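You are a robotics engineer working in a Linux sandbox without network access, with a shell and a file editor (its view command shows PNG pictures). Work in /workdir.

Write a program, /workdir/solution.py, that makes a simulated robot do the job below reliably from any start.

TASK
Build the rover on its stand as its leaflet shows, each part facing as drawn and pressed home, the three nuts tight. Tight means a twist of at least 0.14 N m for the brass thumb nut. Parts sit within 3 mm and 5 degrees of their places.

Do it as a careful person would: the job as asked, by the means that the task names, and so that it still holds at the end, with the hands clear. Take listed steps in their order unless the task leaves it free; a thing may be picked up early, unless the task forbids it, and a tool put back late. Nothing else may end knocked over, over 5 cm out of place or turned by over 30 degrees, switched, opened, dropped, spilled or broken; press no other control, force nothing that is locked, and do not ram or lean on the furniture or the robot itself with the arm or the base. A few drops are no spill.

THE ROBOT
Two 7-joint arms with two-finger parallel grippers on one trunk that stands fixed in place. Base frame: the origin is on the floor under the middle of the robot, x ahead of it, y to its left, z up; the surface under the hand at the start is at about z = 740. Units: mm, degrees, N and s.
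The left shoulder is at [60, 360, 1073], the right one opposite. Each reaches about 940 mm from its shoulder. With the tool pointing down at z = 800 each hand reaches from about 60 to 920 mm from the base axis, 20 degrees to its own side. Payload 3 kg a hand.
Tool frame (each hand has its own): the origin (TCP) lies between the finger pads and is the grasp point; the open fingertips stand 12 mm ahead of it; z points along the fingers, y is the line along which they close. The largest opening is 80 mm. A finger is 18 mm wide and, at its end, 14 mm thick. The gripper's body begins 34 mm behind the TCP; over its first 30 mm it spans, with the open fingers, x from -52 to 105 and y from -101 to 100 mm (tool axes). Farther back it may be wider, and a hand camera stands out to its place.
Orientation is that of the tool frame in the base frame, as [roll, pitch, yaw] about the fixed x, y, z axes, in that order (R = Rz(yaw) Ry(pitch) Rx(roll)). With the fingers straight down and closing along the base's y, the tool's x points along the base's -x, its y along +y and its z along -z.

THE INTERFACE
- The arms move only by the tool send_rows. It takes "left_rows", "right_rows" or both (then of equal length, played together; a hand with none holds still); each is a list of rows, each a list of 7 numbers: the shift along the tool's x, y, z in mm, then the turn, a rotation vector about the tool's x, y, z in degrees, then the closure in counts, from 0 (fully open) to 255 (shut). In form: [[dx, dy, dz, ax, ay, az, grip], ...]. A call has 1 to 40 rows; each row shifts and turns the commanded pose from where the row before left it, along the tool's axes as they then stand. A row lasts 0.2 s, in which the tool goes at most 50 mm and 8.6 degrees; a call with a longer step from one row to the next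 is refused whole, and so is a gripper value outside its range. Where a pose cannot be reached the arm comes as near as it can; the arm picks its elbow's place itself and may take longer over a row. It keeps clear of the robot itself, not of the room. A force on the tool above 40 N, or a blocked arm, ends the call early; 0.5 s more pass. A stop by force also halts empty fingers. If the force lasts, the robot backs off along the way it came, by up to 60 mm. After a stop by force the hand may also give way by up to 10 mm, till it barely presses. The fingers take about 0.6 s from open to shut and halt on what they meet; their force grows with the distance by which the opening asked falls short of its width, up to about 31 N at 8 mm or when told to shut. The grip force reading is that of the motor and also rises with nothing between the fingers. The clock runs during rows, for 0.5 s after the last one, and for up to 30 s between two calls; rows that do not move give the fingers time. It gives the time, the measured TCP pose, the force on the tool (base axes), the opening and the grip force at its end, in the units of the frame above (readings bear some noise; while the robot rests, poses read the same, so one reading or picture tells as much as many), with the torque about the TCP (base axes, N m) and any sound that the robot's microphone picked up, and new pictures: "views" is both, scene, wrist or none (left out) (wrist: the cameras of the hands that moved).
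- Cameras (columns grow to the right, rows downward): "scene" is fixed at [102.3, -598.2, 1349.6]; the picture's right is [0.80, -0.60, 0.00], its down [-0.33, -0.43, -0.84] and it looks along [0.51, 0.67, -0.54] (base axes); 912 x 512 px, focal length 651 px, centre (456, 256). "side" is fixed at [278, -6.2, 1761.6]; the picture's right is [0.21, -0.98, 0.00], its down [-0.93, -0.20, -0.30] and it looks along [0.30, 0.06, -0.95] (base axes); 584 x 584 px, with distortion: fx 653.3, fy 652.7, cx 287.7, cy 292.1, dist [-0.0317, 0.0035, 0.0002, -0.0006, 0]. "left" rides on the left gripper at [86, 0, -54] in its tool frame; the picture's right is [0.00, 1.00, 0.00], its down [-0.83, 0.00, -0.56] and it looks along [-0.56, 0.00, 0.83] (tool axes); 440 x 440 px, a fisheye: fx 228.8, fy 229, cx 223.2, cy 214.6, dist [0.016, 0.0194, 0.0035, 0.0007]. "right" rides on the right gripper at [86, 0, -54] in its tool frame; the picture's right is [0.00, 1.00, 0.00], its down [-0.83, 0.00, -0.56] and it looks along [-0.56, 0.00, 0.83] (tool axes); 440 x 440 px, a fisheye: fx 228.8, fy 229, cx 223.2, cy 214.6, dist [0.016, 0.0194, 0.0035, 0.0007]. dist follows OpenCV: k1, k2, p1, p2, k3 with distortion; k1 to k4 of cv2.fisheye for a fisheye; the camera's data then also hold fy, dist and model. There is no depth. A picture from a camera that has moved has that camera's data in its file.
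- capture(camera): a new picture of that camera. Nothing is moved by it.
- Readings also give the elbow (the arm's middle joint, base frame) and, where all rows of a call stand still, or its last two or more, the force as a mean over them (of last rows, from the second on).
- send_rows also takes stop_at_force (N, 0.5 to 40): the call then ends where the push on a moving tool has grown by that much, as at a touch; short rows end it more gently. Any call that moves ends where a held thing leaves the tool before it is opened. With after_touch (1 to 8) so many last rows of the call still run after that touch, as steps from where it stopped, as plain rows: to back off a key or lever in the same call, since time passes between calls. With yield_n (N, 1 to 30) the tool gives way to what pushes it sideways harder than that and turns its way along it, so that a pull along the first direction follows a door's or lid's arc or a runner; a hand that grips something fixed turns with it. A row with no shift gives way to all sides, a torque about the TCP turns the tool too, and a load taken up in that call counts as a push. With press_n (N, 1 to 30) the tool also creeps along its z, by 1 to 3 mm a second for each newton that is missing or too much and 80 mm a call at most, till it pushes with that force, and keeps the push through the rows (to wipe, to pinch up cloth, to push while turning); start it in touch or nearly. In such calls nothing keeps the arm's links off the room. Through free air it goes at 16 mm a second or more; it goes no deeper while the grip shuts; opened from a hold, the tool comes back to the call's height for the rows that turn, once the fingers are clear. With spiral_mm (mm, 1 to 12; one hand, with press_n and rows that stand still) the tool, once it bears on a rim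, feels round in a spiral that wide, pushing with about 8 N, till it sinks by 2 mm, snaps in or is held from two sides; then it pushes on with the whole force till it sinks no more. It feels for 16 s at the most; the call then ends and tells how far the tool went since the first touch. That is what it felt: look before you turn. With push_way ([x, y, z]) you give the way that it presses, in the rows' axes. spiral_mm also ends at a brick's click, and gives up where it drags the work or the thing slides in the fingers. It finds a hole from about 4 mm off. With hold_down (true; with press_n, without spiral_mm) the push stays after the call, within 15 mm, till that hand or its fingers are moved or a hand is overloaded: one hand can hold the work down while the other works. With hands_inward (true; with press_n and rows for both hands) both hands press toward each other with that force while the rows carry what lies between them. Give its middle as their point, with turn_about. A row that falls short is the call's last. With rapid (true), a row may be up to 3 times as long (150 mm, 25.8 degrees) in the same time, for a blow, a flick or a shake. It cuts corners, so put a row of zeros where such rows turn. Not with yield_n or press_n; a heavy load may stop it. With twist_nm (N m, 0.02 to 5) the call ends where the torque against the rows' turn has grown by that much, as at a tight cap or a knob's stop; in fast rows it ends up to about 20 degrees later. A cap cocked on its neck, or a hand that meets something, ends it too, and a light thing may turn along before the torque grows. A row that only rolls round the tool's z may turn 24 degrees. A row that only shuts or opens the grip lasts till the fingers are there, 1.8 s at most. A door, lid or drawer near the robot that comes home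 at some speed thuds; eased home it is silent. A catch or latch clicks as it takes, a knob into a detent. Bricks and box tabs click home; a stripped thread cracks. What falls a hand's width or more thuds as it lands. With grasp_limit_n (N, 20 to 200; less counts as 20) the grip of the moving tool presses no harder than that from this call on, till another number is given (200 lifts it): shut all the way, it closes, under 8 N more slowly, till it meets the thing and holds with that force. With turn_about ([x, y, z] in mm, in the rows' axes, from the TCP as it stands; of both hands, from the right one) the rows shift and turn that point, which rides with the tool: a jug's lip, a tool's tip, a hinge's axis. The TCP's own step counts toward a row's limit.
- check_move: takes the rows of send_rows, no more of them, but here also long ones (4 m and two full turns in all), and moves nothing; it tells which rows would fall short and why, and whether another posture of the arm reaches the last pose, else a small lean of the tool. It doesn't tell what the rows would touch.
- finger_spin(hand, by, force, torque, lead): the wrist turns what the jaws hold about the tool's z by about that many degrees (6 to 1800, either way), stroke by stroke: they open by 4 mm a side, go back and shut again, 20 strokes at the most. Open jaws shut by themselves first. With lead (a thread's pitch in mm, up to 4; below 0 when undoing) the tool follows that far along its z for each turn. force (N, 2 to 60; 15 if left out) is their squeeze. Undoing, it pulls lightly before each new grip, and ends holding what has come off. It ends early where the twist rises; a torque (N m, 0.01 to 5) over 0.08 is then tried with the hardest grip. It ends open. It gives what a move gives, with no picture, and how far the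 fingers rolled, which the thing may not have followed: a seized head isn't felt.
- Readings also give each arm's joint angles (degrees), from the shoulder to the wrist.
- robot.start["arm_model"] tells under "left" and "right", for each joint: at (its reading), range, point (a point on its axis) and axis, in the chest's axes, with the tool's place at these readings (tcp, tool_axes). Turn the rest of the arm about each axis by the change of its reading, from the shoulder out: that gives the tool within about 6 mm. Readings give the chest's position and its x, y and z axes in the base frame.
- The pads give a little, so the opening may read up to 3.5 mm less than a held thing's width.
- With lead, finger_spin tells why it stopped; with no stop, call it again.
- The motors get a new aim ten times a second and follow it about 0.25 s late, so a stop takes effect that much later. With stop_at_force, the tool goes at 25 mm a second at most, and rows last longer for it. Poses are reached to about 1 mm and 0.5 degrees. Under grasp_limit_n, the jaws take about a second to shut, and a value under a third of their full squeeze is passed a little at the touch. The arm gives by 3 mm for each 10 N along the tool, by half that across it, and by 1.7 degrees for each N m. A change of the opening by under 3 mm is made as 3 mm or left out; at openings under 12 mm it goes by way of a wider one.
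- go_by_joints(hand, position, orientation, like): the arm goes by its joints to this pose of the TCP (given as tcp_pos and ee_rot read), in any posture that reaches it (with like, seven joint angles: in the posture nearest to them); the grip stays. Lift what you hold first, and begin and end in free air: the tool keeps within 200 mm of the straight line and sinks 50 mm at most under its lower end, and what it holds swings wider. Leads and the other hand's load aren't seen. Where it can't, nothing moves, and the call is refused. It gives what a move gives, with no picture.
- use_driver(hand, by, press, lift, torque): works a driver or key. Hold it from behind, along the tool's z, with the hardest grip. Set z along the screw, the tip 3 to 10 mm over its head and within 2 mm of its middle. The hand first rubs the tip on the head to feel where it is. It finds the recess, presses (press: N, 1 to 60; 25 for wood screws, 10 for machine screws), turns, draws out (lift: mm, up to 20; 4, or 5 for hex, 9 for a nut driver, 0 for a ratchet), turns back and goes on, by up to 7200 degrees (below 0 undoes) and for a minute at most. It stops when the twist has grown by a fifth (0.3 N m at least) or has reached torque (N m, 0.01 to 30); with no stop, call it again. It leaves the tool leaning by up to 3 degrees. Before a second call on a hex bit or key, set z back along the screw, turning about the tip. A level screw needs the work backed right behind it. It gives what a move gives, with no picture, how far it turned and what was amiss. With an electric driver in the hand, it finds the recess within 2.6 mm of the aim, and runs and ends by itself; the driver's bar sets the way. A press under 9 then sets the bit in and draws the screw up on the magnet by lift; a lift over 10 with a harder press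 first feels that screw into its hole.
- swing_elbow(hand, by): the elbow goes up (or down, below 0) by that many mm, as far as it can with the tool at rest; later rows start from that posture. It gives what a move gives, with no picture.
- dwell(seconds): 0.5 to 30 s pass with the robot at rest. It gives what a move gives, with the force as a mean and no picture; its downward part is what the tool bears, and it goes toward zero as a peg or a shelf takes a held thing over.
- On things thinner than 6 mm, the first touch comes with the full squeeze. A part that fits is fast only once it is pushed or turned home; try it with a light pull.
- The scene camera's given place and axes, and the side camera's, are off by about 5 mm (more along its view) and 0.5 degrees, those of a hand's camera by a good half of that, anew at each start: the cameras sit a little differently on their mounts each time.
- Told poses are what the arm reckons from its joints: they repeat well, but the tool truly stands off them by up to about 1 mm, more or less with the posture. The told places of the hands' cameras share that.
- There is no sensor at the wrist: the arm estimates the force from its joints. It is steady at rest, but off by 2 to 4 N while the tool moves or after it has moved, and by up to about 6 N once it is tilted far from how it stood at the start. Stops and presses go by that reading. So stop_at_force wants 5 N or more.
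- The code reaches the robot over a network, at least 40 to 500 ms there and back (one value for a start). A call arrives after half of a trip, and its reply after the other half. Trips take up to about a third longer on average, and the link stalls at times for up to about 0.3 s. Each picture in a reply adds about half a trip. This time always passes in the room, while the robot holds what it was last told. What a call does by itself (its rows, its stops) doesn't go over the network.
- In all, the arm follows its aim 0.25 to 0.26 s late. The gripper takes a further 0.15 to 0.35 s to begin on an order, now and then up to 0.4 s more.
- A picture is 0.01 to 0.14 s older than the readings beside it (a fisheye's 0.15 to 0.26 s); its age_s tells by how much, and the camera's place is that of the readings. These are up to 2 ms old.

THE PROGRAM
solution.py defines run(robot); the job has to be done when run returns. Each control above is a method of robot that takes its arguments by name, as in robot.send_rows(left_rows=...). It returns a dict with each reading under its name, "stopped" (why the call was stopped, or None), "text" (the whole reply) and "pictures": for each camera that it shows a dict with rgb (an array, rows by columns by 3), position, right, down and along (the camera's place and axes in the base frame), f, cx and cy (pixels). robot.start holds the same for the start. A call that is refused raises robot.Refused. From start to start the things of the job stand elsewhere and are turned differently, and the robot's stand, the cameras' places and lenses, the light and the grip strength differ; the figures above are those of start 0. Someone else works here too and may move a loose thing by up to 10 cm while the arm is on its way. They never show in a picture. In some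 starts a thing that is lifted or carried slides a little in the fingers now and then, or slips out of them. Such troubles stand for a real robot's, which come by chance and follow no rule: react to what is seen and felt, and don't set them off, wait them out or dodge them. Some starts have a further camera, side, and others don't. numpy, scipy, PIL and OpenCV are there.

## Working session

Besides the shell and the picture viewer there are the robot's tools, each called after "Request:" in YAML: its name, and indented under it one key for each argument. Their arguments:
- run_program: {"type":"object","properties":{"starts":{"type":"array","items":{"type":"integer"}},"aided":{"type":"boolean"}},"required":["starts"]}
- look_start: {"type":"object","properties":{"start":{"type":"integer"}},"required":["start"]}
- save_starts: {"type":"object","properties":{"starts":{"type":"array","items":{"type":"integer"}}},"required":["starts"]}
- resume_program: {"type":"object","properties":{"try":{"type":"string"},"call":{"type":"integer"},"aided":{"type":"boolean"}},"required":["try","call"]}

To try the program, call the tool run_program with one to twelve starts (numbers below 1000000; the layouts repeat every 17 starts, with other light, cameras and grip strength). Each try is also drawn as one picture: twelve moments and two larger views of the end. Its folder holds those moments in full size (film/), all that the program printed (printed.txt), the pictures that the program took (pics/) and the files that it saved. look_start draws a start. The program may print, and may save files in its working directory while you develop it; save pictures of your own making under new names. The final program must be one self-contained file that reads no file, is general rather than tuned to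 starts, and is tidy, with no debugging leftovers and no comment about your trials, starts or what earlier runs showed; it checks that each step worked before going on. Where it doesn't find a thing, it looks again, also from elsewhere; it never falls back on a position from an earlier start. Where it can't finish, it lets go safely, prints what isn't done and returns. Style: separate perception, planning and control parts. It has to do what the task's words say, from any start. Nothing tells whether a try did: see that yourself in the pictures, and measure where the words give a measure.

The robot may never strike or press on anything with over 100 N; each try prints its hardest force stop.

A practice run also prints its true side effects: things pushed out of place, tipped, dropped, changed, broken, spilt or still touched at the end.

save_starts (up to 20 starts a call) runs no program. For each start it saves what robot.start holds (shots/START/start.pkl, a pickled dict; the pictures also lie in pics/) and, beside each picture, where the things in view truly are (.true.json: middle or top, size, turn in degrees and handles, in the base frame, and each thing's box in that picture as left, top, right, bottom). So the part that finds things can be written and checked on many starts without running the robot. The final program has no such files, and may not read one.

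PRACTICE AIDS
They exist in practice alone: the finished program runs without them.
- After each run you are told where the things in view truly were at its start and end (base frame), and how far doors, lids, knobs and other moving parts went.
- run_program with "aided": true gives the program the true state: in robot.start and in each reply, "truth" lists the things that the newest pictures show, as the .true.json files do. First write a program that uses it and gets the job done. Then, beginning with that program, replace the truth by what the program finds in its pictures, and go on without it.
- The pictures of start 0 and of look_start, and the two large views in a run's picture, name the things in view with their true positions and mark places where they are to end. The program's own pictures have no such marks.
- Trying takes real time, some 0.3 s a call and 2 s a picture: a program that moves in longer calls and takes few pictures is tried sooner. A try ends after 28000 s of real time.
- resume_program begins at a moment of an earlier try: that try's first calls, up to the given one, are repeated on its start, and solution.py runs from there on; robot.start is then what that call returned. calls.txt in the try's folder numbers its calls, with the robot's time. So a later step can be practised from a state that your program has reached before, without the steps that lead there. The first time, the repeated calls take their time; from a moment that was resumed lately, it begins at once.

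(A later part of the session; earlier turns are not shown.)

```bash
cd /workdir; cat src/h_job.py; cat src/z_dev.py
```

```text
# ----------------------------------------------------------------------------
# Control: the job
# ----------------------------------------------------------------------------


class Setback(Exception):
    """Something didn't go as planned; the step can be tried again."""


class Load:
    """A part in a hand: its pose in the tool's frame, and how it looked and measured when it was taken."""

    def __init__(self, kind, grasp, origin, pose, seen, score, width):
        self.kind, self.grasp, self.origin, self.pose = kind, grasp, origin, pose
        self.seen, self.score, self.width = seen, score, width


class Builder:
    ATTEMPTS = 9
    THREAD_PITCH = 1.25

    def __init__(self, robot):
        self.robot = robot
        self.arms = {side: Arm(robot, side) for side in ("left", "right")}
        _CAMS.update({side: arm.camera for side, arm in self.arms.items()})  #dev
        self.work, self.relief, self.shunned, self.last_seen = None, None, [], {}

    # Moving about

    def planner(self, without=None, fitted=None):
        relief = Relief(self.work.bench, self.work.scene(without, fitted))
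        return Planner({side: arm.linkage for side, arm in self.arms.items()}, relief, self.shunned)

    def use(self, side):
        """One arm, with the other out of its way."""
        for arm in self.arms.values():
            if not arm.parked and (arm.side != side or arm.askew()):
                self.park(arm)
        self.arms[side].parked = False
        return self.arms[side]

    def park(self, arm):
        sense = arm.linkage.sense
        home = tool_pose((370, -sense * 500, 1010), 180 - sense * 15)
        self.travel(arm, home)
        arm.straighten()
        arm.parked = True

    def travel(self, arm, goal):
        roll = arm.joints[6]
        if self.work is None:
            legs = [arm.linkage.sweep(arm.aim, goal, roll)]
        else:
            points = [HAND_POINTS, finger_points(round(max(arm.width, arm.opening)))]
            points += [carry(arm.load.pose, cloud(arm.load.kind, 4))] if arm.load else []
            legs = self.planner().route(arm.side, arm.aim, goal, roll, np.vstack(points))
        for leg in legs:
            reached = arm.move(*leg, step=45 if len(leg) > 1 else 30)
            self.check_load(arm)
            if not reached:
                raise Setback("the arm fell short")
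        if apart(arm.aim, arm.pose)[0] > 1.3:
            arm.settle(goal, 1.3)

    def look(self, side, point, yaw=180, tilt=15, ahead=190):
        """A view of a point, or None where the arm can't get one."""
        relief = self.work and self.planner().relief
        for pose in self.arms[side].linkage.vantages(np.asarray(point, float), yaw, tilt, ahead):
            if not relief or relief.room(carry(pose, HAND_POINTS) - 15 * UP, 10) == 10:
                arm = self.use(side)
                self.travel(arm, pose)
                return arm.view()
        return None

    def nearer_side(self, point):
        return min(self.arms, key=lambda side: length(point - self.arms[side].linkage.shoulder) + 40 * self.arms[side].parked)

    # Finding things

    def sweep_bench(self, side, middle):
        """Views of one arm's side of the bench."""
        sense = -self.arms[side].linkage.sense
        spots = (-30, 100, 290), (60, 190, 190), (-140, 170, 190)
        views = [self.look(side, (middle[0] + x, middle[1] + sense * y, BENCH_TOP), ahead=ahead) for x, y, ahead in spots]
        return [view for view in views if view]

    def survey(self):
        for side, (x, y) in itertools.product(self.arms, ((650, 100), (650, 0), (560, 260))):
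            spot = x, -self.arms[side].linkage.sense * y, BENCH_TOP
            guess = find_chassis(Sight(self.look(side, spot, ahead=290)), spot)
            if guess is not None:
                break
        else:
            raise Setback("the chassis isn't found")
        views, close = [], []
        for side in sorted(self.arms, key=lambda side: self.arms[side].parked):
            sense = self.arms[side].linkage.sense
            wide = self.sweep_bench(side, guess[:3, 3])
            around = [self.look(side, guess[:3, 3], yaw, tilt, 115) for yaw, tilt in ((180 + sense * 90, 0), (180, 0), (180 - sense * 90, 20))]
            close += wide[:1] + [view for view in around if view]
            views += wide + [view for view in around if view]
        sights = [Sight(view) for view in views]
        self.work = Workplace(sights, close, guess)
        log('chassis', six(self.work.chassis), 'stand', six(self.work.stand), [arm.camera.mount for arm in self.arms.values()])  #dev
        self.work.take_stock(sights, self.work.stand[:3, 3], 380)

    def look_for(self, kind):
        """Search where a part was last seen, then all over the bench."""
        work, spot = self.work, self.last_seen.pop(kind, None)
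        missing = work.missing(kind)
        if spot is not None:
            spot, side, sights = np.r_[spot[:2], BENCH_TOP], self.nearer_side(spot), []
            for yaw, ahead in (180, 190), (110, 150), (250, 150):
                view = self.look(side, spot, yaw, 10, ahead)
                sights += [Sight(view)] if view else []
                if len(sights) > 1:
                    work.take_stock(sights, spot, 190, 440, [kind])
                if work.missing(kind) < missing:
                    return
        middle, sights = work.stand[:3, 3], []
        for side in sorted(self.arms, key=lambda side: self.arms[side].parked):
            sense = -self.arms[side].linkage.sense
            views = self.sweep_bench(side, middle + np.r_[np.random.default_rng(len(work.impostors)).uniform(-30, 30, 2), 0])
            views += [self.look(side, (middle[0] + x, middle[1] + sense * y, BENCH_TOP), yaw, 10, 150)
                      for x, y, yaw in ((-140, 20, 180), (20, 100, 180 - sense * 70), (-30, 300, 180))]
            sights += [Sight(view) for view in views if view]
        work.take_stock(sights, middle, 450, 440)

    def lose(self, find, impostor=False):
        self.work.loose.remove(find)
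        self.last_seen[find.kind] = find.pose[:3, 3]
        if impostor:
            self.work.impostors.append((find.kind, find.pose))

    # Taking, carrying and setting down

    def ways(self, step):
        """The further poses that the tool takes at a seat, as changes in the base frame."""
        if step.kind == "nut":
            return [spun(np.eye(4), self.work.seat(step)[:3, 3], angle) for angle in (-30, -60)]
        return [shift(*-self.work.chassis[:3, :3] @ step.way * (step.entry + 8))] if step.kind == "wheel" else []

    def choose(self, step):
        """A loose part for a step, its transfer, and whether that leads straight to the seat."""
        options, seat, ways = [], self.work.seat(step), self.ways(step)
        finds = [find for find in self.work.loose if find.kind == step.kind]
        for find in sorted(finds, key=lambda find: -find.score):
            doubt, planner = 10 * max(0.0, 0.78 - find.score), self.planner(find)
            limit = min([cost for cost, *_ in options], default=math.inf) - doubt
            transfer = planner.transfer(step.kind, find.pose, seat, ways, limit)
            options.append((transfer.cost + doubt, find, transfer, True, planner))
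        cost, find, transfer, direct, planner = min(options, key=first)
        if transfer.cost > 3 and step.kind != "wheel" and not find.relayed:
            relay = planner.relay(step.kind, find.pose, seat, ways, transfer.cost - 2)
            transfer, direct = (relay, False) if relay.cost < math.inf else (transfer, True)
        if transfer.cost == math.inf:
            self.lose(find, find.score < 0.75)
            raise Setback("no way to take the part")
        return find, transfer, direct

    def take(self, find, transfer):
        """Look at a loose part, close the fingers on it, and check the hold."""
        arm, grasp, pick = self.use(transfer.side), transfer.grasp, transfer.pick
        log('take', find.kind, find.pose[:3, 3], transfer.side, f'cost {transfer.cost:.1f} tilt {grasp.tilt} skew {grasp.skew} width {grasp.width:.1f} pick {pick.cost:.1f} open {pick.opening:.0f} place {transfer.place.cost:.1f}', np.round(arm.linkage.posture(pick.tool)), np.round(arm.linkage.posture(transfer.place.tool)))  #dev
        planned = find.pose
        arm.opening = pick.opening
        self.travel(arm, raised(pick.tool, Planner.LOOK_HEIGHT))
        if not self.work.confirm(find, arm.view()):
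            self.lose(find, find.score < 0.75)
            raise Setback("the part isn't where it was")
        change = find.pose @ inverse(planned)
        tool, (distance, angle) = change @ pick.tool, apart(planned, find.pose)
        if distance > 5 or angle > 6:
            raise Setback("the part has moved")
        arm.move(raised(tool, 45), tool, step=5, stop_at_force=7)
        if apart(arm.pose, tool)[0] > 3.5:
            self.shunned.append(tool)
            self.rise(arm)
            self.check_neighbours(arm, find)
            raise Setback("something is in the way of the hand")
        before = find.pose
        if not self.work.confirm(find, arm.view(), 2) or apart(before, find.pose)[0] > 5:
            self.rise(arm)
            raise Setback("the part isn't between the fingers")
        part = find.pose @ inverse(planned) @ pick.part
        arm.jaws(0, 2)
        if arm.width < 3 or not (grasp.skew or -2.8 < arm.width - grasp.width < 1.2):
            empty = arm.width < 3
            self.shunned.append(tool)
            arm.jaws(pick.opening)
            self.rise(arm)
            self.lose(find, empty)
            raise Setback("the fingers didn't close on the part")
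        x, _, z = (inverse(arm.pose) @ part @ grasp.pose)[:3, 3]
        pose = shift(x, 0, z) @ inverse(grasp.pose)
        self.work.loose.remove(find)
        seen, score = (pose, 0) if grasp.skew else self.work.in_hand(arm.view(), find.kind, pose, 1.5)
        arm.load = Load(find.kind, grasp, find.pose, pose, seen, score, arm.width)
        self.rise(arm, 35)

    def rise(self, arm, height=Planner.LOOK_HEIGHT):
        arm.move(raised(arm.aim, 12), raised(arm.aim, height), step=12)
        self.check_load(arm)

    def check_neighbours(self, arm, find):
        view = arm.view()
        for other in self.work.loose[:]:
            near = other is not find and length(other.pose[:3, 3] - find.pose[:3, 3]) < 200
            if near and Sight(view).worth(SHAPES[other.kind], other.pose) > 0 and not self.work.confirm(other, view):
                self.lose(other)
                self.look_for(other.kind)

    def check_load(self, arm):
        if arm.load and arm.width < 2.5:
            self.last_seen[arm.load.kind], arm.load = arm.pose[:3, 3], None
            raise Setback("the part slipped out of the fingers")

    def recheck_load(self, arm):
        """See whether the part has slid in the fingers, and by how much."""
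        load = arm.load
        seen, score = self.work.in_hand(arm.view(), load.kind, load.seen, 2.5)
        slide = seen @ inverse(load.seen)
        log('  slide', six(slide), 'score', score, load.score, 'width', arm.width, load.width)  #dev
        if score < load.score - 0.3 or abs(arm.width - load.width) > 2.5:
            raise Setback("the part sits badly in the fingers")
        distance, angle = apart(load.seen, seen)
        if distance > 2.6 or angle > 7:
            load.pose, load.seen = slide @ load.pose, seen

    def set_down(self, arm, hold):
        """Lower the load till it rests, let go, and see where it is."""
        load = arm.load
        self.travel(arm, raised(hold.tool, 30))
        arm.feel(-33 * UP, step=4)
        self.check_load(arm)
        find = Find(load.kind, hold.part if load.kind in ROUND else placed(hold.part, hold.part[:3, 3]), 0.9)
        find.relayed = True
        arm.load = None
        arm.jaws(max(hold.opening, arm.width + 6))
        self.rise(arm)
        view = arm.view()
        self.work.loose.append(find)
        if not self.work.confirm(find, view):
            self.lose(find)
            self.work.take_stock([Sight(view)], find.pose[:3, 3], 60, 440, [find.kind])

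    def put_aside(self, arm):
        """Set the load down where there is room, however it sits in the fingers."""
        load, planner = arm.load, self.planner()
        grasp = Grasp(inverse(load.pose), load.width + 1, 0, 0, 0)
        stops = [load.origin] if load.kind == "wheel" else [load.origin] + sum(planner.stops(load.kind), [])
        holds = [planner.hold(arm.side, grasp, lookalikes(load.kind, stop), planner.PICK_GAPS) for stop in stops]
        hold = min(holds, key=price)
        if hold.cost == math.inf:
            hold = Hold(0, load.origin, load.origin @ load.grasp.pose, load.width + 10)
        self.set_down(arm, hold)

    def clear_the_way(self):
        """Move those parts now that the growing rover would hem in."""
        for index, step in enumerate(STEPS):
            last = all(later.kind != step.kind for later in STEPS[index + 1:])
            for find in [find for find in self.work.loose if find.kind == step.kind != "wheel" and last and index > 4]:
                if length(find.pose[:2, 3] - self.work.stand[:2, 3]) < 200 and find.score > 0.7:
                    later = self.planner(find, STEPS[:index]).picks(find.kind, find.pose, 7)
                    if not later:
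                        self.attempt(self.move_away, find, step)

    def move_away(self, find, step):
        relay = self.planner(find).relay(find.kind, find.pose, self.work.seat(step), ())
        log('early relay', find.kind, relay.cost)  #dev
        if relay.cost < math.inf:
            self.take(find, relay)
            self.set_down(self.arms[relay.side], relay.place)

    # Fitting parts

    def depth(self, arm, step):
        """How far the load still is from its seat, along the way that it goes in."""
        gap = self.work.seat(step)[:3, 3] - (arm.pose @ arm.load.pose)[:3, 3]
        return gap @ self.work.chassis[:3, :3] @ step.way

    def offer(self, arm, step, place):
        """Bring the load before its seat and aim it there by a picture."""
        way, seat = self.work.chassis[:3, :3] @ step.way, inverse(self.work.chassis) @ place.part
        hover = step.entry + 8 if step.kind == "wheel" else step.entry + 14
        goal = self.work.chassis @ seat @ inverse(arm.load.pose)
        if apart(arm.aim, goal)[0] > hover + 6:
            self.travel(arm, moved(goal, -way * hover))
        else:
            arm.move(moved(arm.aim, way * (self.depth(arm, step) - hover)), step=4, stop_at_force=9)
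        self.recheck_load(arm)
        goal = self.work.chassis @ seat @ inverse(arm.load.pose)
        if max(apart(goal, place.tool)) > 3:
            grasp, planner = Grasp(inverse(arm.load.pose), arm.load.grasp.width, 0, 0, 0), self.planner()
            hold = planner.hold(arm.side, grasp, lookalikes(step.kind, self.work.seat(step)), planner.RELEASE_GAPS, self.ways(step))
            log('  replanned hold', hold.cost, place.cost)  #dev
            if hold.cost > place.cost + 3:
                raise Setback("the part has slid too far in the fingers")
            if max(apart(goal, hold.tool)) > 10:
                return self.offer(arm, step, hold)
            place = hold
        arm.move(moved(goal, -way * hover))
        arm.settle(moved(goal, -way * (step.entry + 2.5)))
        return place

    def enter(self, arm, step):
        """Feel the load into its socket or onto its stud, and press it home.  Tells whether it is there."""
        way = self.work.chassis[:3, :3] @ step.way
        for _ in range(2):
            arm.feel(way * (self.depth(arm, step) + 2))
            self.check_load(arm)
            log('  felt', step.name, self.depth(arm, step))  #dev
            if self.depth(arm, step) > step.inside - 0.5 and not arm.snapped:
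                arm.spiral(way, 14 if step.snaps else 8, 3.5)
                self.check_load(arm)
                log('  spiral', step.name, self.depth(arm, step), 'lateral', six(inverse(self.work.seat(step)) @ arm.pose @ arm.load.pose)[:3], arm.snapped)  #dev
            inside = self.depth(arm, step) < step.inside
            if step.snaps and (inside or arm.snapped):
                arm.push(way, (14, 20, 24, 28, 31, 31))
                log('  pressed', step.name, self.depth(arm, step), arm.snapped)  #dev
                return arm.snapped
            if inside or self.depth(arm, step) > step.entry - 3:
                return inside
        return False

    def insert(self, arm, step, place):
        arm.snapped = False
        for _ in range(3):
            place = self.offer(arm, step, place)
            if self.enter(arm, step):
                break
        else:
            arm.move(moved(arm.aim, -self.work.chassis[:3, :3] @ step.way * (step.entry + 8)), step=4)
            raise Setback("the part doesn't go in")
        if step.kind == "nut":
            self.start_nut(arm, step)
        self.check_load(arm)
        arm.load = None
        arm.jaws(place.opening, 2)
        self.rise(arm)
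        return arm.snapped

    def start_nut(self, arm, step):
        """The first turn of a nut that rests on its stud, with a light push."""
        centre = (arm.pose @ arm.load.pose)[:3, 3]
        start = raised(arm.aim, -1.5)
        arm.move(start, *(spun(start, centre, -angle) for angle in np.arange(7.5, 61, 7.5)))

    def turn_nut(self, step, stroke, height, angle):
        """Turn a nut that stands some height over its seat, stroke by stroke.  Tells the twist at each stroke's end."""
        arm, grasp, twists = self.use(stroke.side), stroke.grasp, []
        centre, fall = self.work.seat(step)[:3, 3], self.THREAD_PITCH * stroke.arc / 360

        def pose(turned, level):
            return shift(*centre + level * UP) @ turn(z=stroke.start - turned) @ grasp.pose

        arm.opening = grasp.width + 6
        self.travel(arm, pose(0, height + 25))
        if not arm.move(pose(0, height), step=4, stop_at_force=8):
            self.rise(arm)
            raise Setback("something is in the way of the hand")
        for count in range(math.ceil(angle / stroke.arc)):
            if count and grasp.tilt:
                arm.move(*(pose(turned, height) for turned in np.linspace(stroke.arc, 0, stroke.arc // 8 + 2)[1:]))
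            elif count:
                arm.roll(-stroke.arc)
            arm.settle(pose(0, height), 0.6)
            arm.jaws(0)
            if abs(arm.width - grasp.width + 1) > 2:
                arm.jaws(grasp.width + 6)
                self.rise(arm)
                raise Setback("the fingers didn't close on the nut")
            lower = max(height - fall, 0)
            if count in (0, math.ceil(angle / stroke.arc) - 1):  #dev
                free = arm.move(*(pose(turned, height - 0.3) for turned in np.arange(4, 41, 4)), twist_nm=0.15)  #dev
                log('  twist test', count, free, arm.reply['text'][:260].replace('\n', ' | '))  #dev
            if grasp.tilt:
                shares = np.linspace(0, 1, stroke.arc // 8 + 2)[1:]
                shares = shares[shares * stroke.arc > 40] if count in (0, math.ceil(angle / stroke.arc) - 1) else shares  #dev
                arm.move(*(pose(stroke.arc * share, height + (lower - height) * share - 0.3) for share in shares))
            else:
                arm.move(raised(arm.aim, (lower - height) / 2 - 0.3))
                arm.roll(stroke.arc - (wrap(heading(pose(0, 0)[:3, 0]) - heading(arm.aim[:3, 0]))))
            held = arm.torque[2]
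            arm.jaws(grasp.width + 6)
            twists.append(held - arm.torque[2])
            height = lower
        log('  twists', np.round(twists, 2).tolist())  #dev
        self.rise(arm)
        return arm, twists

    def tighten(self, step, arm):
        """Run a nut down till it is seen on the deck, and on till the fingers slip round it."""
        stroke, height = self.planner().stroke(self.work.seat(step)[:3, 3]), step.entry - 1
        log('stroke', stroke.cost, stroke.side, stroke.grasp.tilt, stroke.start, stroke.arc)  #dev
        self.work.off_seat([arm.view()], step)
        for _ in range(3):
            arm, twists = self.turn_nut(step, stroke, height, (height + 1.5) * 360 / self.THREAD_PITCH)
            error, score = self.work.off_seat([arm.view()], step)
            height = float(np.clip(error[2], 0, step.entry))
            if height < 1:
                return True
        return False

    def fit(self, step):
        """One try at a step.  Tells whether the part is in its place."""
        if not any(find.kind == step.kind for find in self.work.loose):
            self.look_for(step.kind)
        if not any(find.kind == step.kind for find in self.work.loose):
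            raise Setback("the part isn't found")
        find, transfer, direct = self.choose(step)
        self.take(find, transfer)
        arm = self.arms[transfer.side]
        if not direct:
            self.set_down(arm, transfer.place)
            return False
        snapped = self.insert(arm, step, transfer.place)
        if step.kind == "nut":
            done = self.tighten(step, arm)
        else:
            error, score = self.work.off_seat([arm.view()], step)
            done = True
        self.work.fitted.append(step)
        log('DONE', step.name, done, snapped)  #dev
        return True

    def attempt(self, action, *arguments):
        try:
            return action(*arguments)
        except Setback as setback:
            log('SETBACK', setback); print(f'setback [{_LOG[1]}]', getattr(arguments[-1], 'name', ''), setback)  #dev
            self.trouble = str(setback)
            for arm in self.arms.values():
                if arm.load:
                    self.attempt(self.put_aside, arm)
            return False

    def build(self):
        self.survey()
        self.clear_the_way()
        for step in STEPS:
            log('=====', step.name)  #dev
            if not any(self.attempt(self.fit, step) for _ in range(self.ATTEMPTS)):
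                print("Not done:", step.name)
                break
        for arm in self.arms.values():
            if not arm.parked:
                self.park(arm)


def run(robot):
    Builder(robot).build()
import os, pickle, re, time
np.set_printoptions(suppress=True, linewidth=220, precision=1)
START = int((re.findall(r'start(\d+)', os.getcwd()) or [0])[-1])
_LOG = [None, 0, 0.0]
def log(*a):
    if _LOG[0] is None: _LOG[0] = open('log.txt', 'a')
    print(f'[{_LOG[1]} t={_LOG[2]:.0f}]', *[f'{x:.2f}' if isinstance(x, float) else x for x in a], file=_LOG[0], flush=True)
def log_call(arm, n, options, distance, angle):
    _LOG[1] += 1; _LOG[2] = arm.reply['t']
    heard = re.findall('heard.*', arm.reply['text'])
    opts = {k: v for k, v in options.items() if k != 'push_way'}
    log('   .', arm.side[0], f'n={n}', opts or '', arm.pose[:3, 3], f'yaw={yaw_and_lean(arm.pose)[0]:.0f} err={distance:.1f}/{angle:.1f} w={arm.width}', 'F', arm.force,
        'T', arm.torque.round(2).tolist(), 'q', np.round(arm.joints).astype(int), (arm.reply['stopped'] or '')[:130], *heard)
_PIC = [0]
def count_picture():
    _PIC[0] += 1; _LOG[1] += 1
def keep(label, view, scene):
    side = 'left' if view.camera is _CAMS.get('left') else 'right'
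    rec = dict(label=label, pic=_PIC[0], call=_LOG[1], side=side, tool=view.tool, width=view.width, mount=view.camera.mount, bench=view.camera.bench,
               scene=[([(s.material, s.pose, s.half, s.round) for s in shape], pose) for shape, pose in scene])
    pickle.dump(rec, open('views.pkl', 'ab')); log('    pic', _PIC[0], label)
_CAMS = {}
```

```bash
cd /workdir; cat dev/x_edge.py dev/rl.py dev/lib.py dev/build.py dev/lg.sh; ls dev runs | head -120
```

```text
def edge_field(image):
    """For each pixel, the strength of its edge and the doubled direction, which is the same from either side."""
    dx, dy = (cv2.Scharr(image, cv2.CV_32F, n, 1 - n) / 32 for n in (1, 0))
    return (dx * dx + dy * dy).sum(2), np.dstack([(dx * dx - dy * dy).sum(2), 2 * (dx * dy).sum(2)])


def seen_edges(view, floor=0.012, size=3):
    energy, way = edge_field(np.log(blur(view.image, 0.6) + 0.15 * view.bench.mean()).astype(np.float32))
    return way / (cv2.dilate(energy, np.ones((size, size), np.uint8)) + 3 * floor ** 2)[..., None]


def outline(view, shape, pose, others=(), floor=0.02):
    scene = view.in_camera([(shape, pose), view.fingers, *others])
    window = window_around(view.lens, scene[:1], 5)
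    if window is None: return 0.0
    left, top, right, bottom = window
    drawing = Drawing(view.lens, scene, window, 2)
    colours = view.tints[drawing.material] * drawing.lighting(view.up)[:, None]
    colours[0] = view.bench
    energy, way = edge_field(np.log(blur(drawing.per_pixel(colours[drawing.face]), 1.0) + 0.15 * view.bench.mean()).astype(np.float32))
    own = (drawing.owner[drawing.foremost(2)[0]] == 0) & (view.usable[top:bottom, left:right] > 0)
    own &= blur(drawing.per_pixel((drawing.material == VAGUE)[drawing.face]), 1.0) < 0.05
    drawn = way / (cv2.dilate(energy, np.ones((5, 5), np.uint8)) + 3 * 0.04 ** 2)[..., None] * own[..., None]
    seen = seen_edges(view, floor)[top:bottom, left:right]
    return float((seen * drawn).sum() / (np.linalg.norm(drawn, axis=2).sum() + 1))


def slide(before, after, shape, pose):
    scene = before.in_camera([(shape, before.tool @ pose), before.fingers])
    left, top, right, bottom = window = window_around(before.lens, scene[:1], 5)
    drawing = Drawing(before.lens, scene, window, 1)
    face, points = drawing.foremost(2)
    fingers = cv2.dilate((drawing.owner[drawing.face] == 1).astype(np.uint8), np.ones((9, 9), np.uint8))
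    edges = seen_edges(before, 0.02, 5)[top:bottom, left:right]
    strength = np.linalg.norm(edges, axis=2) * (drawing.owner[face] == 0) * (fingers == 0) * before.usable[top:bottom, left:right]
    rows, cols = np.nonzero(strength > 0.5)
    pick = np.s_[::len(rows) // 400 + 1]
    rows, cols = rows[pick], cols[pick]
    eye = inverse(before.tool) @ before.pose
    points, edges = carry(eye, points[rows, cols]), edges[rows, cols]
    target = seen_edges(after, 0.02, 5)
    middle = points.mean(0)
    ray = unit((middle - eye[:3, 3]) * (1, 0, 1))
    shifts = np.array([a * ray + b * np.cross(ray, (0, 1, 0)) for a in np.arange(-9, 9.1, 1) for b in np.arange(-9, 9.1, 0.25)])
    best, zero = (-1, None, 0), None
    pinch = np.array([0, 0, 7.0])
    for pitch in np.arange(-30, 30.1, 1.5):
        spin = shift(*middle) @ turn(y=pitch) @ shift(*-middle)
        pixels = before.lens.pixel(carry(inverse(eye), carry(spin, points) + shifts[:, None])).astype(np.float32)
        score = (cv2.remap(target, pixels, None, cv2.INTER_LINEAR) * edges).sum((1, 2)) / (edges * edges).sum()
        way = carry(spin, pinch) - pinch + shifts
        merit = score - 0.012 * np.hypot(np.linalg.norm(way, axis=1), pitch / 3)
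        n = merit.argmax()
        if pitch == 0: zero = score[len(shifts) // 2]
        if merit[n] > best[0]: best = merit[n], np.r_[way[n, [0, 2]], pitch], score[n]
    return best[1], best[2], zero, len(rows)
"""offline access to the pictures of a full run"""
exec(open('/workdir/dev/lib.py').read())
def log(*a): pass
def keep(*a): pass
def records(run):
    f=open(f'/workdir/runs/{run}/views.pkl','rb'); out=[]
    while True:
        try: out.append(pickle.load(f))
        except EOFError: return out
def told(d):
    T=shift(*d['position']); T[:3,:3]=Rotation.from_matrix(np.array([d['right'],d['down'],d['along']]).T).as_matrix(); return T
class Run:
    def __init__(s,name):
        s.name=name; s.start=int(name.split('start')[1]); s.dir=f'/workdir/runs/{name}'
        s.files=sorted((f for f in glob.glob(s.dir+'/pics/*.png') if '/000_' not in f),key=lambda f:int(f.split('/')[-1].split('_')[0]))
        s.R=records(name); s.cams={}; s.rel={}; s.text=open(s.dir+'/log.txt').read()
        for r in s.R:
            if r['side'] not in s.cams:
                d=readpic(s.files[r['pic']-1]); c=s.cams[r['side']]=Camera(d); c.mount=r['mount']; c.bench=r['bench']; s.rel[r['side']]=inverse(told(d))@r['tool']
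        m=re.search(r'\[(\d+) t=\d+\] chassis \[([-\d. ]+)\] stand \[([-\d. ]+)\]',s.text); s.survey_end=int(m[1])
        s.chassis,s.stand=(nudge(np.array(m[k].split(),float)) for k in(2,3))
    def num(s,f): return int(f.split('/')[-1].split('_')[0])
    def view(s,f,width=80):
        d=readpic(f); side=f.split('_')[-1][:-4]
        if side not in s.cams: s.cams[side]=Camera(d); s.rel[side]=next(iter(s.rel.values()))
        return View(s.cams[side],d,told(d)@s.rel[side],width)
    def survey(s): return [s.view(f) for f in s.files if s.num(f)<=s.survey_end+1]
    def rec(s,r):
        v=View(s.cams[r['side']],readpic(s.files[r['pic']-1]),r['tool'],r['width'])
        return v,[([Solid(MATERIALS[m],p,h,ro) for m,p,h,ro in shape],pose) for shape,pose in r['scene']]
    def line(s,call,word): return re.search(rf'\[{call} t=\d+\] +({word}.*)',s.text)[1]
RUNS=[os.path.basename(p) for p in sorted(glob.glob('/workdir/runs/01[0-9]_start*'))] if (os:=__import__('os')) else 0
import sys,glob,pickle,time,re,json,copy
sys.path.insert(0,'/workdir/dev')
for f in sorted(glob.glob('/workdir/src/[a-h]_*.py')): exec(compile(open(f).read(),f,'exec'))
from mont import mont
np.set_printoptions(suppress=True,linewidth=200,precision=2)
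def load7(run):
    L=pickle.load(open(f'/workdir/runs/{run}/log.pkl','rb')); cams={}
    V={}
    for e in L:
        if e['side'] not in cams: cams[e['side']]=Camera(e['pic'])
        v=View(cams[e['side']],e['pic'],e['pose'],e['width']); v.side=e['side']; V[e['label']]=v
    return V,cams
def pair(v,scene,focus=None,size=390):
    sc=v.in_camera(list(scene)+[v.fingers]); win=window_around(v.lens,v.in_camera(focus) if focus else sc[:1],12)
    cp=Comparison(v,Drawing(v.lens,sc,win,2),0); k=size/max(cp.seen.shape[:2])
    return [cv2.resize((im*140/v.bench[1]).clip(0,255).astype(np.uint8),None,fx=k,fy=k,interpolation=cv2.INTER_CUBIC) for im in (cp.seen,cp.drawn*(.4+.6*cp.weight[...,None]))]
LAY=pickle.load(open('/workdir/dev/layouts.pkl','rb'))
KIND={'controller deck':'deck','spacer sleeve':'sleeve','yellow gear motor':'yellow motor','blue gear motor':'blue motor','rover wheel':'wheel','battery':'battery','brass thumb nut':'nut','driver module':'driver','radio module':'radio','range sensor':'sensor'}
R8=[2,4,7,8,9,12,13,14,22]
def truth(start):
    L=LAY[start%17]; w=[t['centre'] for t in L if t['name']=='rover wheel']; C=shift(w[0][0]+75,np.mean([a[1] for a in w]),770); out=[]
    for t in L:
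        k=KIND.get(t['name'])
        if k: out.append((k,shift(*t['centre'][:2],771 if k=='wheel' else 740)@turn(z=t['yaw']+(180 if k=='wheel' else 90))))
    return C,out
def readpic(f):
    d=json.load(open(f[:-4]+'.json')); d['rgb']=cv2.imread(f)[...,::-1].copy(); return d
def load8(start):
    run=f'/workdir/runs/008_start{start}'; L=pickle.load(open(run+'/log.pkl','rb'))
    fs=[f for f in sorted(glob.glob(run+'/pics/*.png')) if '000_' not in f]; cams={}; V=[]
    for e,f in zip(L,fs):
        d=readpic(f)
        if e['side'] not in cams: cams[e['side']]=Camera(d)
        v=View(cams[e['side']],d,e['pose'],e['width']); v.side=e['side']; v.label=e['label']; V.append(v)
    return V,cams
def cal8(st):
    V,cams=load8(st); C,S,m=pickle.load(open('/workdir/dev/cal8.pkl','rb'))[st]
    for s in cams: cams[s].mount=m[s]
    return V,C,S
"""python3 dev/build.py final | dev [extra.py]"""
import sys,glob,re
mode=sys.argv[1]
parts=[open(f).read().strip('\n') for f in sorted(glob.glob('/workdir/src/[a-i]_*.py'))]
text='\n\n\n'.join(parts)+'\n'
if mode=='final':
    text=''.join(l for l in text.splitlines(True) if not l.rstrip().endswith('#dev'))
else:
    text+='\n\n'+open('/workdir/src/z_dev.py').read()
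    for f in sys.argv[2:]: text+='\n\n'+open(f).read()
open('/workdir/solution.py','w').write(text)
compile(text,'solution.py','exec'); print(len(text.splitlines()),'lines')
#!/bin/bash
# RUN from to [.]  (with "." the calls too)
f=/workdir/runs/$1/log.txt
if [ "$4" = "." ]; then awk -F'[[ ]' -v a=$2 -v b=$3 '$2>=a && $2<=b' $f | grep -v '   pic ' | sed -e 's/ T \[[^]]*\]//' -e 's/stopped in row/STOP/' -e 's/ (\(left\|right\) hand)//' -e "s/'stop_at_force'/sf/" -e 's/  */ /g' -e 's/the force on the tool changed by as much as was asked.*/touch/' | cut -c1-${5:-190}
else awk -F'[[ ]' -v a=$2 -v b=$3 '$2>=a && $2<=b' $f | grep -v '   pic \|\]    \. ' | sed 's/  */ /g' | cut -c1-170; fi
dev:
__pycache__
ba0.py
build.py
cal0.npy
cal8.pkl
camlib.py
chassis.pkl
chassis2.pkl
chassis3.pkl
colours.pkl
ctl0.py
ctl1.py
fit2.py
fit3.py
fit4.py
fit_chassis.py
fit_parts.py
lay.py
layouts.pkl
lg.sh
lib.py
logview.py
mont.py
o1.py
o2.py
rl.py
shapes0.py
t_b2.py
t_bench.py
t_bias.py
t_cal.py
t_cls.py
t_col.py
t_dbg.py
t_find.py
t_out.py
t_pick.py
t_plan.py
t_seat.py
t_slide.py
t_stock.py
t_w.py
true8_12.pkl
true8_13.pkl
true8_14.pkl
true8_2.pkl
true8_22.pkl
true8_4.pkl
true8_7.pkl
true8_8.pkl
true8_9.pkl
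vw.py
x_edge.py
x_probe.py

runs:
002_start2
003_start0
004_start0
005_start0
006_start0
007_start0
007_start17
008_start0
008_start12
008_start13
008_start14
008_start17
008_start2
008_start22
008_start34
008_start4
008_start7
008_start8
008_start9
009_start0
009_start17
009_start34
009_start51
009_start68
010_start0
010_start4
010_start7
011_start102
011_start103
011_start104
011_start105
011_start107
011_start108
011_start109
011_start110
011_start111
011_start112
011_start113
011_start114
```

```bash
cd /workdir; cat dev/t_bias.py; cat dev/t_plan.py; grep -h "SETBACK" runs/011_*/log.txt | sed 's/.*SETBACK//' | sort | uniq -c; for r in runs/011_*; do echo $r $(grep -c DONE $r/log.txt) $(tail -n 2 $r/printed.txt | cut -c1-150); done
```

```text
exec(open('/workdir/dev/rl.py').read())
from collections import defaultdict
K=defaultdict(list)
for name in RUNS:
    r=Run(name); C,T=truth(r.start); D=defaultdict(list); F=defaultdict(list)
    for rec in r.R:
        if rec['label']!='confirm': continue
        m=re.match(r'confirm (.*?) ([\d.]+) \[(.*)\]',r.line(rec['call'],'confirm')); pose=rec['scene'][0][1]
        e=min([pose[:3,3]-q[:3,3] for k,q in T if k==m[1]] or [np.ones(3)*99],key=length)
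        near=rec['tool'][2,3]-pose[2,3]<45
        if length(e)<6 and float(m[2])>0.7:
            ex=e@unit(across(rec['tool'][:3,0],UP)); ey=e@rec['tool'][:3,1]
            K[m[1],near].append((ex,ey))
            if m[1] in('nut','sleeve','battery','deck'): D[rec['side'],near].append((ex,ey))
        if near and len(F[rec['side']])<3:
            v,scene=r.rec(rec); sh=finger_shape(v.width); pads=[s for s in sh if s.material==MATERIALS.index('black')]
            b=Body(sh,v.tool,(2,2,2,0,0,0)); v.width=400
            refine([v],[b],scene[:1],(2,1,1,0.5,0,0,0),focus=[(pads,v.tool)]); F[rec['side']].append(b.step[:3])
    for s in F: print(name[4:],s[0],'mount',r.cams[s].mount.round(1),'far',np.mean(D[s,False] or [(9,9)],0).round(1),'near',np.mean(D[s,True] or [(9,9)],0).round(1),len(D[s,True]),'fingers',np.median(F[s],0).round(1))
for k in sorted(K): print(k,len(K[k]),np.mean(K[k],0).round(1),np.std(K[k],0).round(1))
exec(open('/workdir/dev/lib.py').read())
start=pickle.load(open('/workdir/shots/2/start.pkl','rb')); LK={s:Linkage(start,s) for s in('left','right')}
def ways_of(step,C):
    seat=C@step.seat
    if step.kind=='nut': return [spun(np.eye(4),seat[:3,3],a) for a in(-25,-50)]
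    if step.kind=='wheel': return [shift(*-C[:3,:3]@step.way*20)]
    return []
class FB:
    REACH,STEP=520,2
    def __init__(s,C):
        s.middle=np.round(C[:2,3]); g=grid(s.middle,520,740,2)-C[:3,3]; s.leaflets=np.clip(2.3*(g[...,0]-150),0,320).astype(np.float32)*((abs(g[...,1])<200)|(g[...,1]>290)); s.clutter=(25*((g[...,0]<-252)|(g[...,1]>350))).astype(np.float32)
def world(st):
    C,T=truth(st); B=FB(C); T.append(('bumper',shift(C[0,3]-225,C[1,3]-300,740)@turn(z=st*50)))
    fixed=[('chassis',C),('stand',C)]+[('cradle',p) for k,p in T if k=='wheel']
    if st in R8:
        V,C,S=cal8(st); B=Bench([Sight(v) for v in V if not v.label.startswith('close') and v.label!='cal3'],C[:3,3])
        for k,p in fixed+T: B.account_for(k,p)
    return C,T,B,fixed
for st in [int(a) for a in sys.argv[1:]]:
    C,T,B,fixed=world(st); print('start',st,C[:2,3])
    for step in STEPS:
        t=time.time(); seat=C@step.seat; best=None
        for i,(k,p) in enumerate(T):
            if k==step.kind:
                P=Planner(LK,Relief(B,fixed+T[:i]+T[i+1:])); tr=P.transfer(k,p,seat,ways_of(step,C),best[0].cost if best else math.inf)
                if best is None or tr.cost<best[0].cost: best=tr,i,P
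        tr,i,P=best; k,p=T.pop(i); msg=''
        if tr.cost>3 and k!='wheel':
            leg=P.relay(k,p,seat,ways_of(step,C),tr.cost-2)
            if leg.cost<math.inf: msg=f'RELAY {leg.cost:.1f} pick {leg.pick.cost:.1f} tilt {leg.grasp.tilt} skew {leg.grasp.skew} open {leg.pick.opening-leg.grasp.width:.0f}'
        if k=='nut':
            s=P.stroke(seat[:3,3])
            if s.cost>1.6: msg+=f' stroke {s.cost:.1f} {s.side} tilt {s.grasp.tilt} {s.start} arc {s.arc}'
        fixed.append((k,seat))
        if tr.cost==math.inf: print('  ',step.name,'INF',p[:2,3].round(),msg,f'[{time.time()-t:.1f}s]')
        elif tr.cost>3.5 or msg or time.time()-t>3: print('  ',step.name,f'{tr.cost:.1f} {tr.side} g={tr.grasp.cost:.1f} tilt={tr.grasp.tilt} pick={tr.pick.cost:.1f} place={tr.place.cost:.1f} open={tr.pick.opening-tr.grasp.width:.0f}',np.round(LK[tr.side].posture(tr.place.tool)),msg,f'[{time.time()-t:.1f}s]')
     10  no way to take the part
      4  something is in the way of the hand
     46  the arm fell short
      1  the fingers didn't close on the nut
      4  the fingers didn't close on the part
      8  the part doesn't go in
     12  the part has moved
      2  the part has slid too far in the fingers
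     12  the part isn't between the fingers
     17  the part isn't where it was
      3  the part slipped out of the fingers
runs/011_start102 17 setback [204] rear sleeve the part isn't between the fingers setback [210] rear sleeve the part isn't between the fingers
runs/011_start103 9 setback [658] the arm fell short Not done: rear nut
runs/011_start104 13 setback [1228] driver module the part isn't between the fingers Not done: driver module
runs/011_start105 7 setback [367] right sleeve the part has moved Not done: right sleeve
runs/011_start107 7 raise Setback("the arm fell short") <run_path>.Setback: the arm fell short
runs/011_start108 11 setback [706] right nut no way to take the part Not done: right nut
runs/011_start109 17 raise Setback("the arm fell short") <run_path>.Setback: the arm fell short
runs/011_start110 17 setback [289] right sleeve the part isn't where it was setback [290] right sleeve the arm fell short
runs/011_start111 10 setback [998] left nut the arm fell short Not done: left nut
runs/011_start112 17 raise Setback("the arm fell short") <run_path>.Setback: the arm fell short
runs/011_start113 7 setback [359] right sleeve the part isn't where it was Not done: right sleeve
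runs/011_start114 8 setback [459] deck the part isn't where it was Not done: deck
```

```bash
cd /workdir; grep -B1 "fell short" runs/011_*/log.txt | grep -v SETBACK | grep -v '^--' | sed -e 's/ T \[[^]]*\]//' -e 's/  */ /g' | cut -c1-260 | head -50
```

```text
runs/011_start103/log.txt-[271 t=396] . l n=29 [ 500.5 -278.7 1137.3] yaw=-29 err=11.2/2.8 w=29.5 F [ 0.9 -0.5 0.2] q [ 49 56 26 25 -25 96 -149] 
runs/011_start103/log.txt-[350 t=494] . l n=7 [ 737.1 -18.3 1079.4] yaw=90 err=10.8/0.2 w=25.7 F [0.8 0.3 0.2] q [ 28 58 6 28 -5 95 -60] 
runs/011_start103/log.txt-[638 t=1096] . l n=5 [740. -14.6 845.3] yaw=151 err=7.1/0.9 w=20.6 F [-2.9 15. 9.4] q [26 59 5 60 -6 62 2] 
runs/011_start103/log.txt-[639 t=1097] . l n=5 [708. 174.7 838. ] yaw=150 err=9.2/0.5 w=20.6 F [-1.2 -0.9 0.4] q [ 11 39 5 98 -4 43 -11] 
runs/011_start103/log.txt-[657 t=1117] . l n=5 [738.7 -15. 846. ] yaw=150 err=6.2/0.7 w=20.6 F [-4.8 14.5 8.4] q [26 59 6 60 -6 62 2] 
runs/011_start103/log.txt-[658 t=1119] . l n=5 [705.6 176.7 840. ] yaw=150 err=7.6/0.6 w=20.6 F [-0.5 0.7 1.2] q [ 10 38 6 99 -4 43 -12] 
runs/011_start104/log.txt-[98 t=201] . l n=9 [ 739.5 -20.6 1073.6] yaw=90 err=16.4/0.0 w=18.5 F [-0.4 -1.1 -2.3] q [ 29 59 0 27 0 94 -61] 
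runs/011_start104/log.txt-[99 t=203] . l n=1 [ 737.9 -19.7 1078. ] yaw=90 err=15.7/0.1 w=18.5 F [-0.6 -1.2 -2.8] q [ 29 58 0 27 0 94 -61] 
runs/011_start104/log.txt-[100 t=205] . l n=1 [ 736.8 -19.1 1082.4] yaw=90 err=15.7/0.0 w=18.5 F [ 0.4 -0.8 -2.4] q [ 29 58 0 27 0 95 -61] 
runs/011_start105/log.txt-[364 t=539] . r n=11 [ 487.2 273. 1112.3] yaw=-109 err=27.7/0.2 w=30.1 F [0.5 0.6 0.7] q [ 46 60 44 24 -38 102 -8] 
runs/011_start107/log.txt-[190 t=358] . r n=7 [ 729. 6.3 1064.7] yaw=142 err=25.3/0.2 w=35.5 F [ 1.1 -0.3 0.5] q [28 58 -6 29 14 98 64] 
runs/011_start107/log.txt-[191 t=359] . r n=1 [ 727.3 5.4 1073.8] yaw=142 err=11.1/0.1 w=35.5 F [0.7 0. 0.4] q [27 58 -4 27 13 99 64] 
runs/011_start107/log.txt-[192 t=361] . r n=1 [ 726.5 3.9 1078.4] yaw=142 err=15.5/0.2 w=35.5 F [0.7 0.3 0.3] q [ 27 58 -4 26 12 100 65] 
runs/011_start107/log.txt-[193 t=362] . r n=1 [ 725.3 3.4 1082.4] yaw=142 err=16.1/0.0 w=35.5 F [0.1 0.4 0.1] q [ 27 58 -4 26 12 100 65] 
runs/011_start107/log.txt-[230 t=424] . l n=8 [ 774.9 -33.7 1079.8] yaw=0 err=10.3/0.2 w=23.4 F [ 0.1 -1.1 -2.1] q [ 30 60 2 27 -8 83 -149] 
runs/011_start108/log.txt-[290 t=458] . l n=11 [ 420.2 -317.9 1101.5] yaw=102 err=38.5/0.2 w=30.3 F [ 0.8 -0.5 1.6] q [ 56 57 22 26 -18 98 -13] 
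runs/011_start108/log.txt-[291 t=459] . l n=1 [ 419.6 -316.7 1104.9] yaw=102 err=16.7/0.1 w=30.3 F [ 1.5 -0.6 0.7] q [ 56 57 22 26 -18 98 -13] 
runs/011_start109/log.txt-[117 t=209] . l n=10 [ 543. -150.8 1083.9] yaw=150 err=6.2/0.1 w=43.8 F [-0.7 -0.5 -0.1] q [ 45 56 0 27 5 114 16] 
runs/011_start110/log.txt-[245 t=422] . l n=8 [ 736.4 29.2 1080. ] yaw=119 err=10.1/0.3 w=19.2 F [-1.5 0.8 -1.2] q [ 20 58 22 28 -22 101 -30] 
runs/011_start110/log.txt-[283 t=494] . r n=20 [ 417.8 302.4 1137.8] yaw=-107 err=46.9/5.2 w=30.0 F [-1.7 -0.6 1.6] q [ 40 35 31 66 -16 72 -4] 
runs/011_start110/log.txt-[290 t=504] . r n=11 [ 422. 349.2 1061.3] yaw=-102 err=78.7/0.2 w=30.0 F [ 0.4 -1.5 0.1] q [ 46 46 28 59 -18 68 -8] 
runs/011_start111/log.txt-[217 t=362] . r n=8 [ 823.2 -9.2 1072. ] yaw=0 err=18.0/0.1 w=23.6 F [-2.4 -0.4 -0.4] q [ 21 60 17 30 -24 75 -149] 
runs/011_start111/log.txt-[218 t=364] . r n=1 [ 821.6 -10. 1081.4] yaw=0 err=10.7/0.0 w=23.6 F [-1.6 0.4 -0.2] q [ 22 61 15 27 -22 77 -150] 
runs/011_start111/log.txt-[302 t=497] . r n=8 [ 755.2 -12.5 1070.7] yaw=-89 err=19.3/0.1 w=19.4 F [-2.7 -0.6 -2. ] q [ 21 61 22 24 -20 96 -61] 
runs/011_start111/log.txt-[303 t=498] . r n=1 [ 753.9 -12.2 1074.1] yaw=-89 err=16.7/0.1 w=19.4 F [-2.2 0. -1.2] q [ 22 62 21 22 -19 97 -61] 
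runs/011_start111/log.txt-[304 t=500] . r n=1 [ 751.7 -13.3 1082.9] yaw=-89 err=11.5/0.2 w=19.4 F [-3. -0.5 -0.7] q [ 21 59 21 26 -18 96 -61] 
runs/011_start111/log.txt-[791 t=1349] . l n=7 [ 793.3 328.6 1079.5] yaw=178 err=10.7/0.1 w=27.4 F [2. 0.4 0.4] q [ 1 56 4 30 -3 105 1] 
runs/011_start111/log.txt-[815 t=1380] . l n=7 [ 792.6 328.2 1078.5] yaw=178 err=11.8/0.3 w=27.4 F [-0.1 0.9 1.5] q [ 2 54 2 32 -2 104 1] 
runs/011_start111/log.txt-[843 t=1416] . l n=7 [ 794.4 327.4 1075.4] yaw=177 err=14.7/0.3 w=27.4 F [ 0.8 -1.3 4.1] q [ 2 57 2 27 -2 106 0] 
runs/011_start111/log.txt-[868 t=1445] . l n=7 [ 793.1 328.4 1079.6] yaw=177 err=10.7/0.2 w=27.4 F [ 0.7 -0.8 1.5] q [ 3 55 -1 30 1 104 0] 
runs/011_start111/log.txt-[892 t=1474] . l n=7 [ 793.1 327.5 1079.1] yaw=177 err=11.1/0.1 w=27.4 F [ 1.1 -1. 0.7] q [ 3 57 0 27 0 106 0] 
runs/011_start111/log.txt-[915 t=1502] . l n=7 [ 794. 327.9 1080.6] yaw=178 err=9.4/0.5 w=27.4 F [ 2.7 -0.7 2.7] q [ 2 58 0 26 0 106 0] 
runs/011_start111/log.txt-[944 t=1537] . l n=7 [ 794.2 327.2 1080.1] yaw=177 err=9.9/0.4 w=27.4 F [ 2.4 -1.2 1.4] q [ 2 56 1 30 -1 105 0] 
runs/011_start111/log.txt-[973 t=1570] . l n=7 [ 794. 327.1 1080. ] yaw=177 err=10.0/0.4 w=27.4 F [ 0.6 -1.5 1.7] q [ 2 57 1 27 -1 106 0] 
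runs/011_start111/log.txt-[998 t=1598] . l n=7 [ 793.4 328.5 1080. ] yaw=178 err=10.1/0.2 w=27.4 F [ 2.9 -0.4 2.4] q [ 2 55 1 30 -1 104 0] 
runs/011_start112/log.txt-[512 t=884] . r n=7 [ 785.3 -20.6 1060.2] yaw=140 err=29.9/0.3 w=27.6 F [-2. 0. 1.6] q [ 38 65 -41 25 26 90 61] 
runs/011_start112/log.txt-[513 t=886] . r n=1 [ 783.4 -21.7 1069.7] yaw=140 err=10.8/0.2 w=27.6 F [0.1 0.5 3.1] q [ 38 63 -40 27 24 90 61] 
runs/011_start112/log.txt-[514 t=888] . r n=1 [ 782.1 -24.7 1079.3] yaw=140 err=10.9/0.2 w=27.6 F [ 0.6 -1.5 1.1] q [ 36 64 -36 22 21 92 62] 
runs/011_start112/log.txt-[1011 t=1738] . l n=8 [ 757.3 13.1 1062.7] yaw=90 err=27.3/0.1 w=38.1 F [ 1.2 -0.9 -0.1] q [ 28 59 -6 28 5 94 -64] 
runs/011_start112/log.txt-[1012 t=1740] . l n=1 [ 756.1 14. 1066.9] yaw=90 err=15.9/0.1 w=38.1 F [ 1.8 0. -0.1] q [ 28 59 -6 27 5 94 -64] 
runs/011_start112/log.txt-[1013 t=1741] . l n=1 [ 754.9 14.1 1069.9] yaw=90 err=17.0/0.0 w=38.1 F [ 1.1 -0.2 0.5] q [ 28 59 -6 27 5 95 -64] 
runs/011_start112/log.txt-[1014 t=1742] . l n=1 [ 754. 14.8 1075.2] yaw=90 err=14.7/0.1 w=38.1 F [1. 1.1 1.5] q [ 28 60 -6 25 5 96 -64] 
runs/011_start112/log.txt-[1015 t=1743] . l n=1 [ 753.9 15.7 1079.4] yaw=90 err=15.8/0.1 w=38.1 F [ 3. -0.1 1.6] q [ 28 58 -5 26 5 95 -64] 
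runs/011_start113/log.txt-[264 t=421] . l n=19 [ 424. -299.7 1137.2] yaw=103 err=18.4/2.1 w=30.4 F [2.2 0.2 0.5] q [ 54 55 28 25 -23 102 -11] 
runs/011_start113/log.txt-[271 t=431] . l n=11 [ 422.4 -316.9 1100.7] yaw=101 err=39.4/0.0 w=30.4 F [0.3 0.1 1. ] q [ 57 57 18 26 -16 98 -14] 
runs/011_start114/log.txt-[120 t=206] . r n=17 [ 657.9 163.7 1088.6] yaw=135 err=6.6/0.4 w=30.4 F [0.9 0.2 0.4] q [ 33 61 31 25 -27 91 91] 
```

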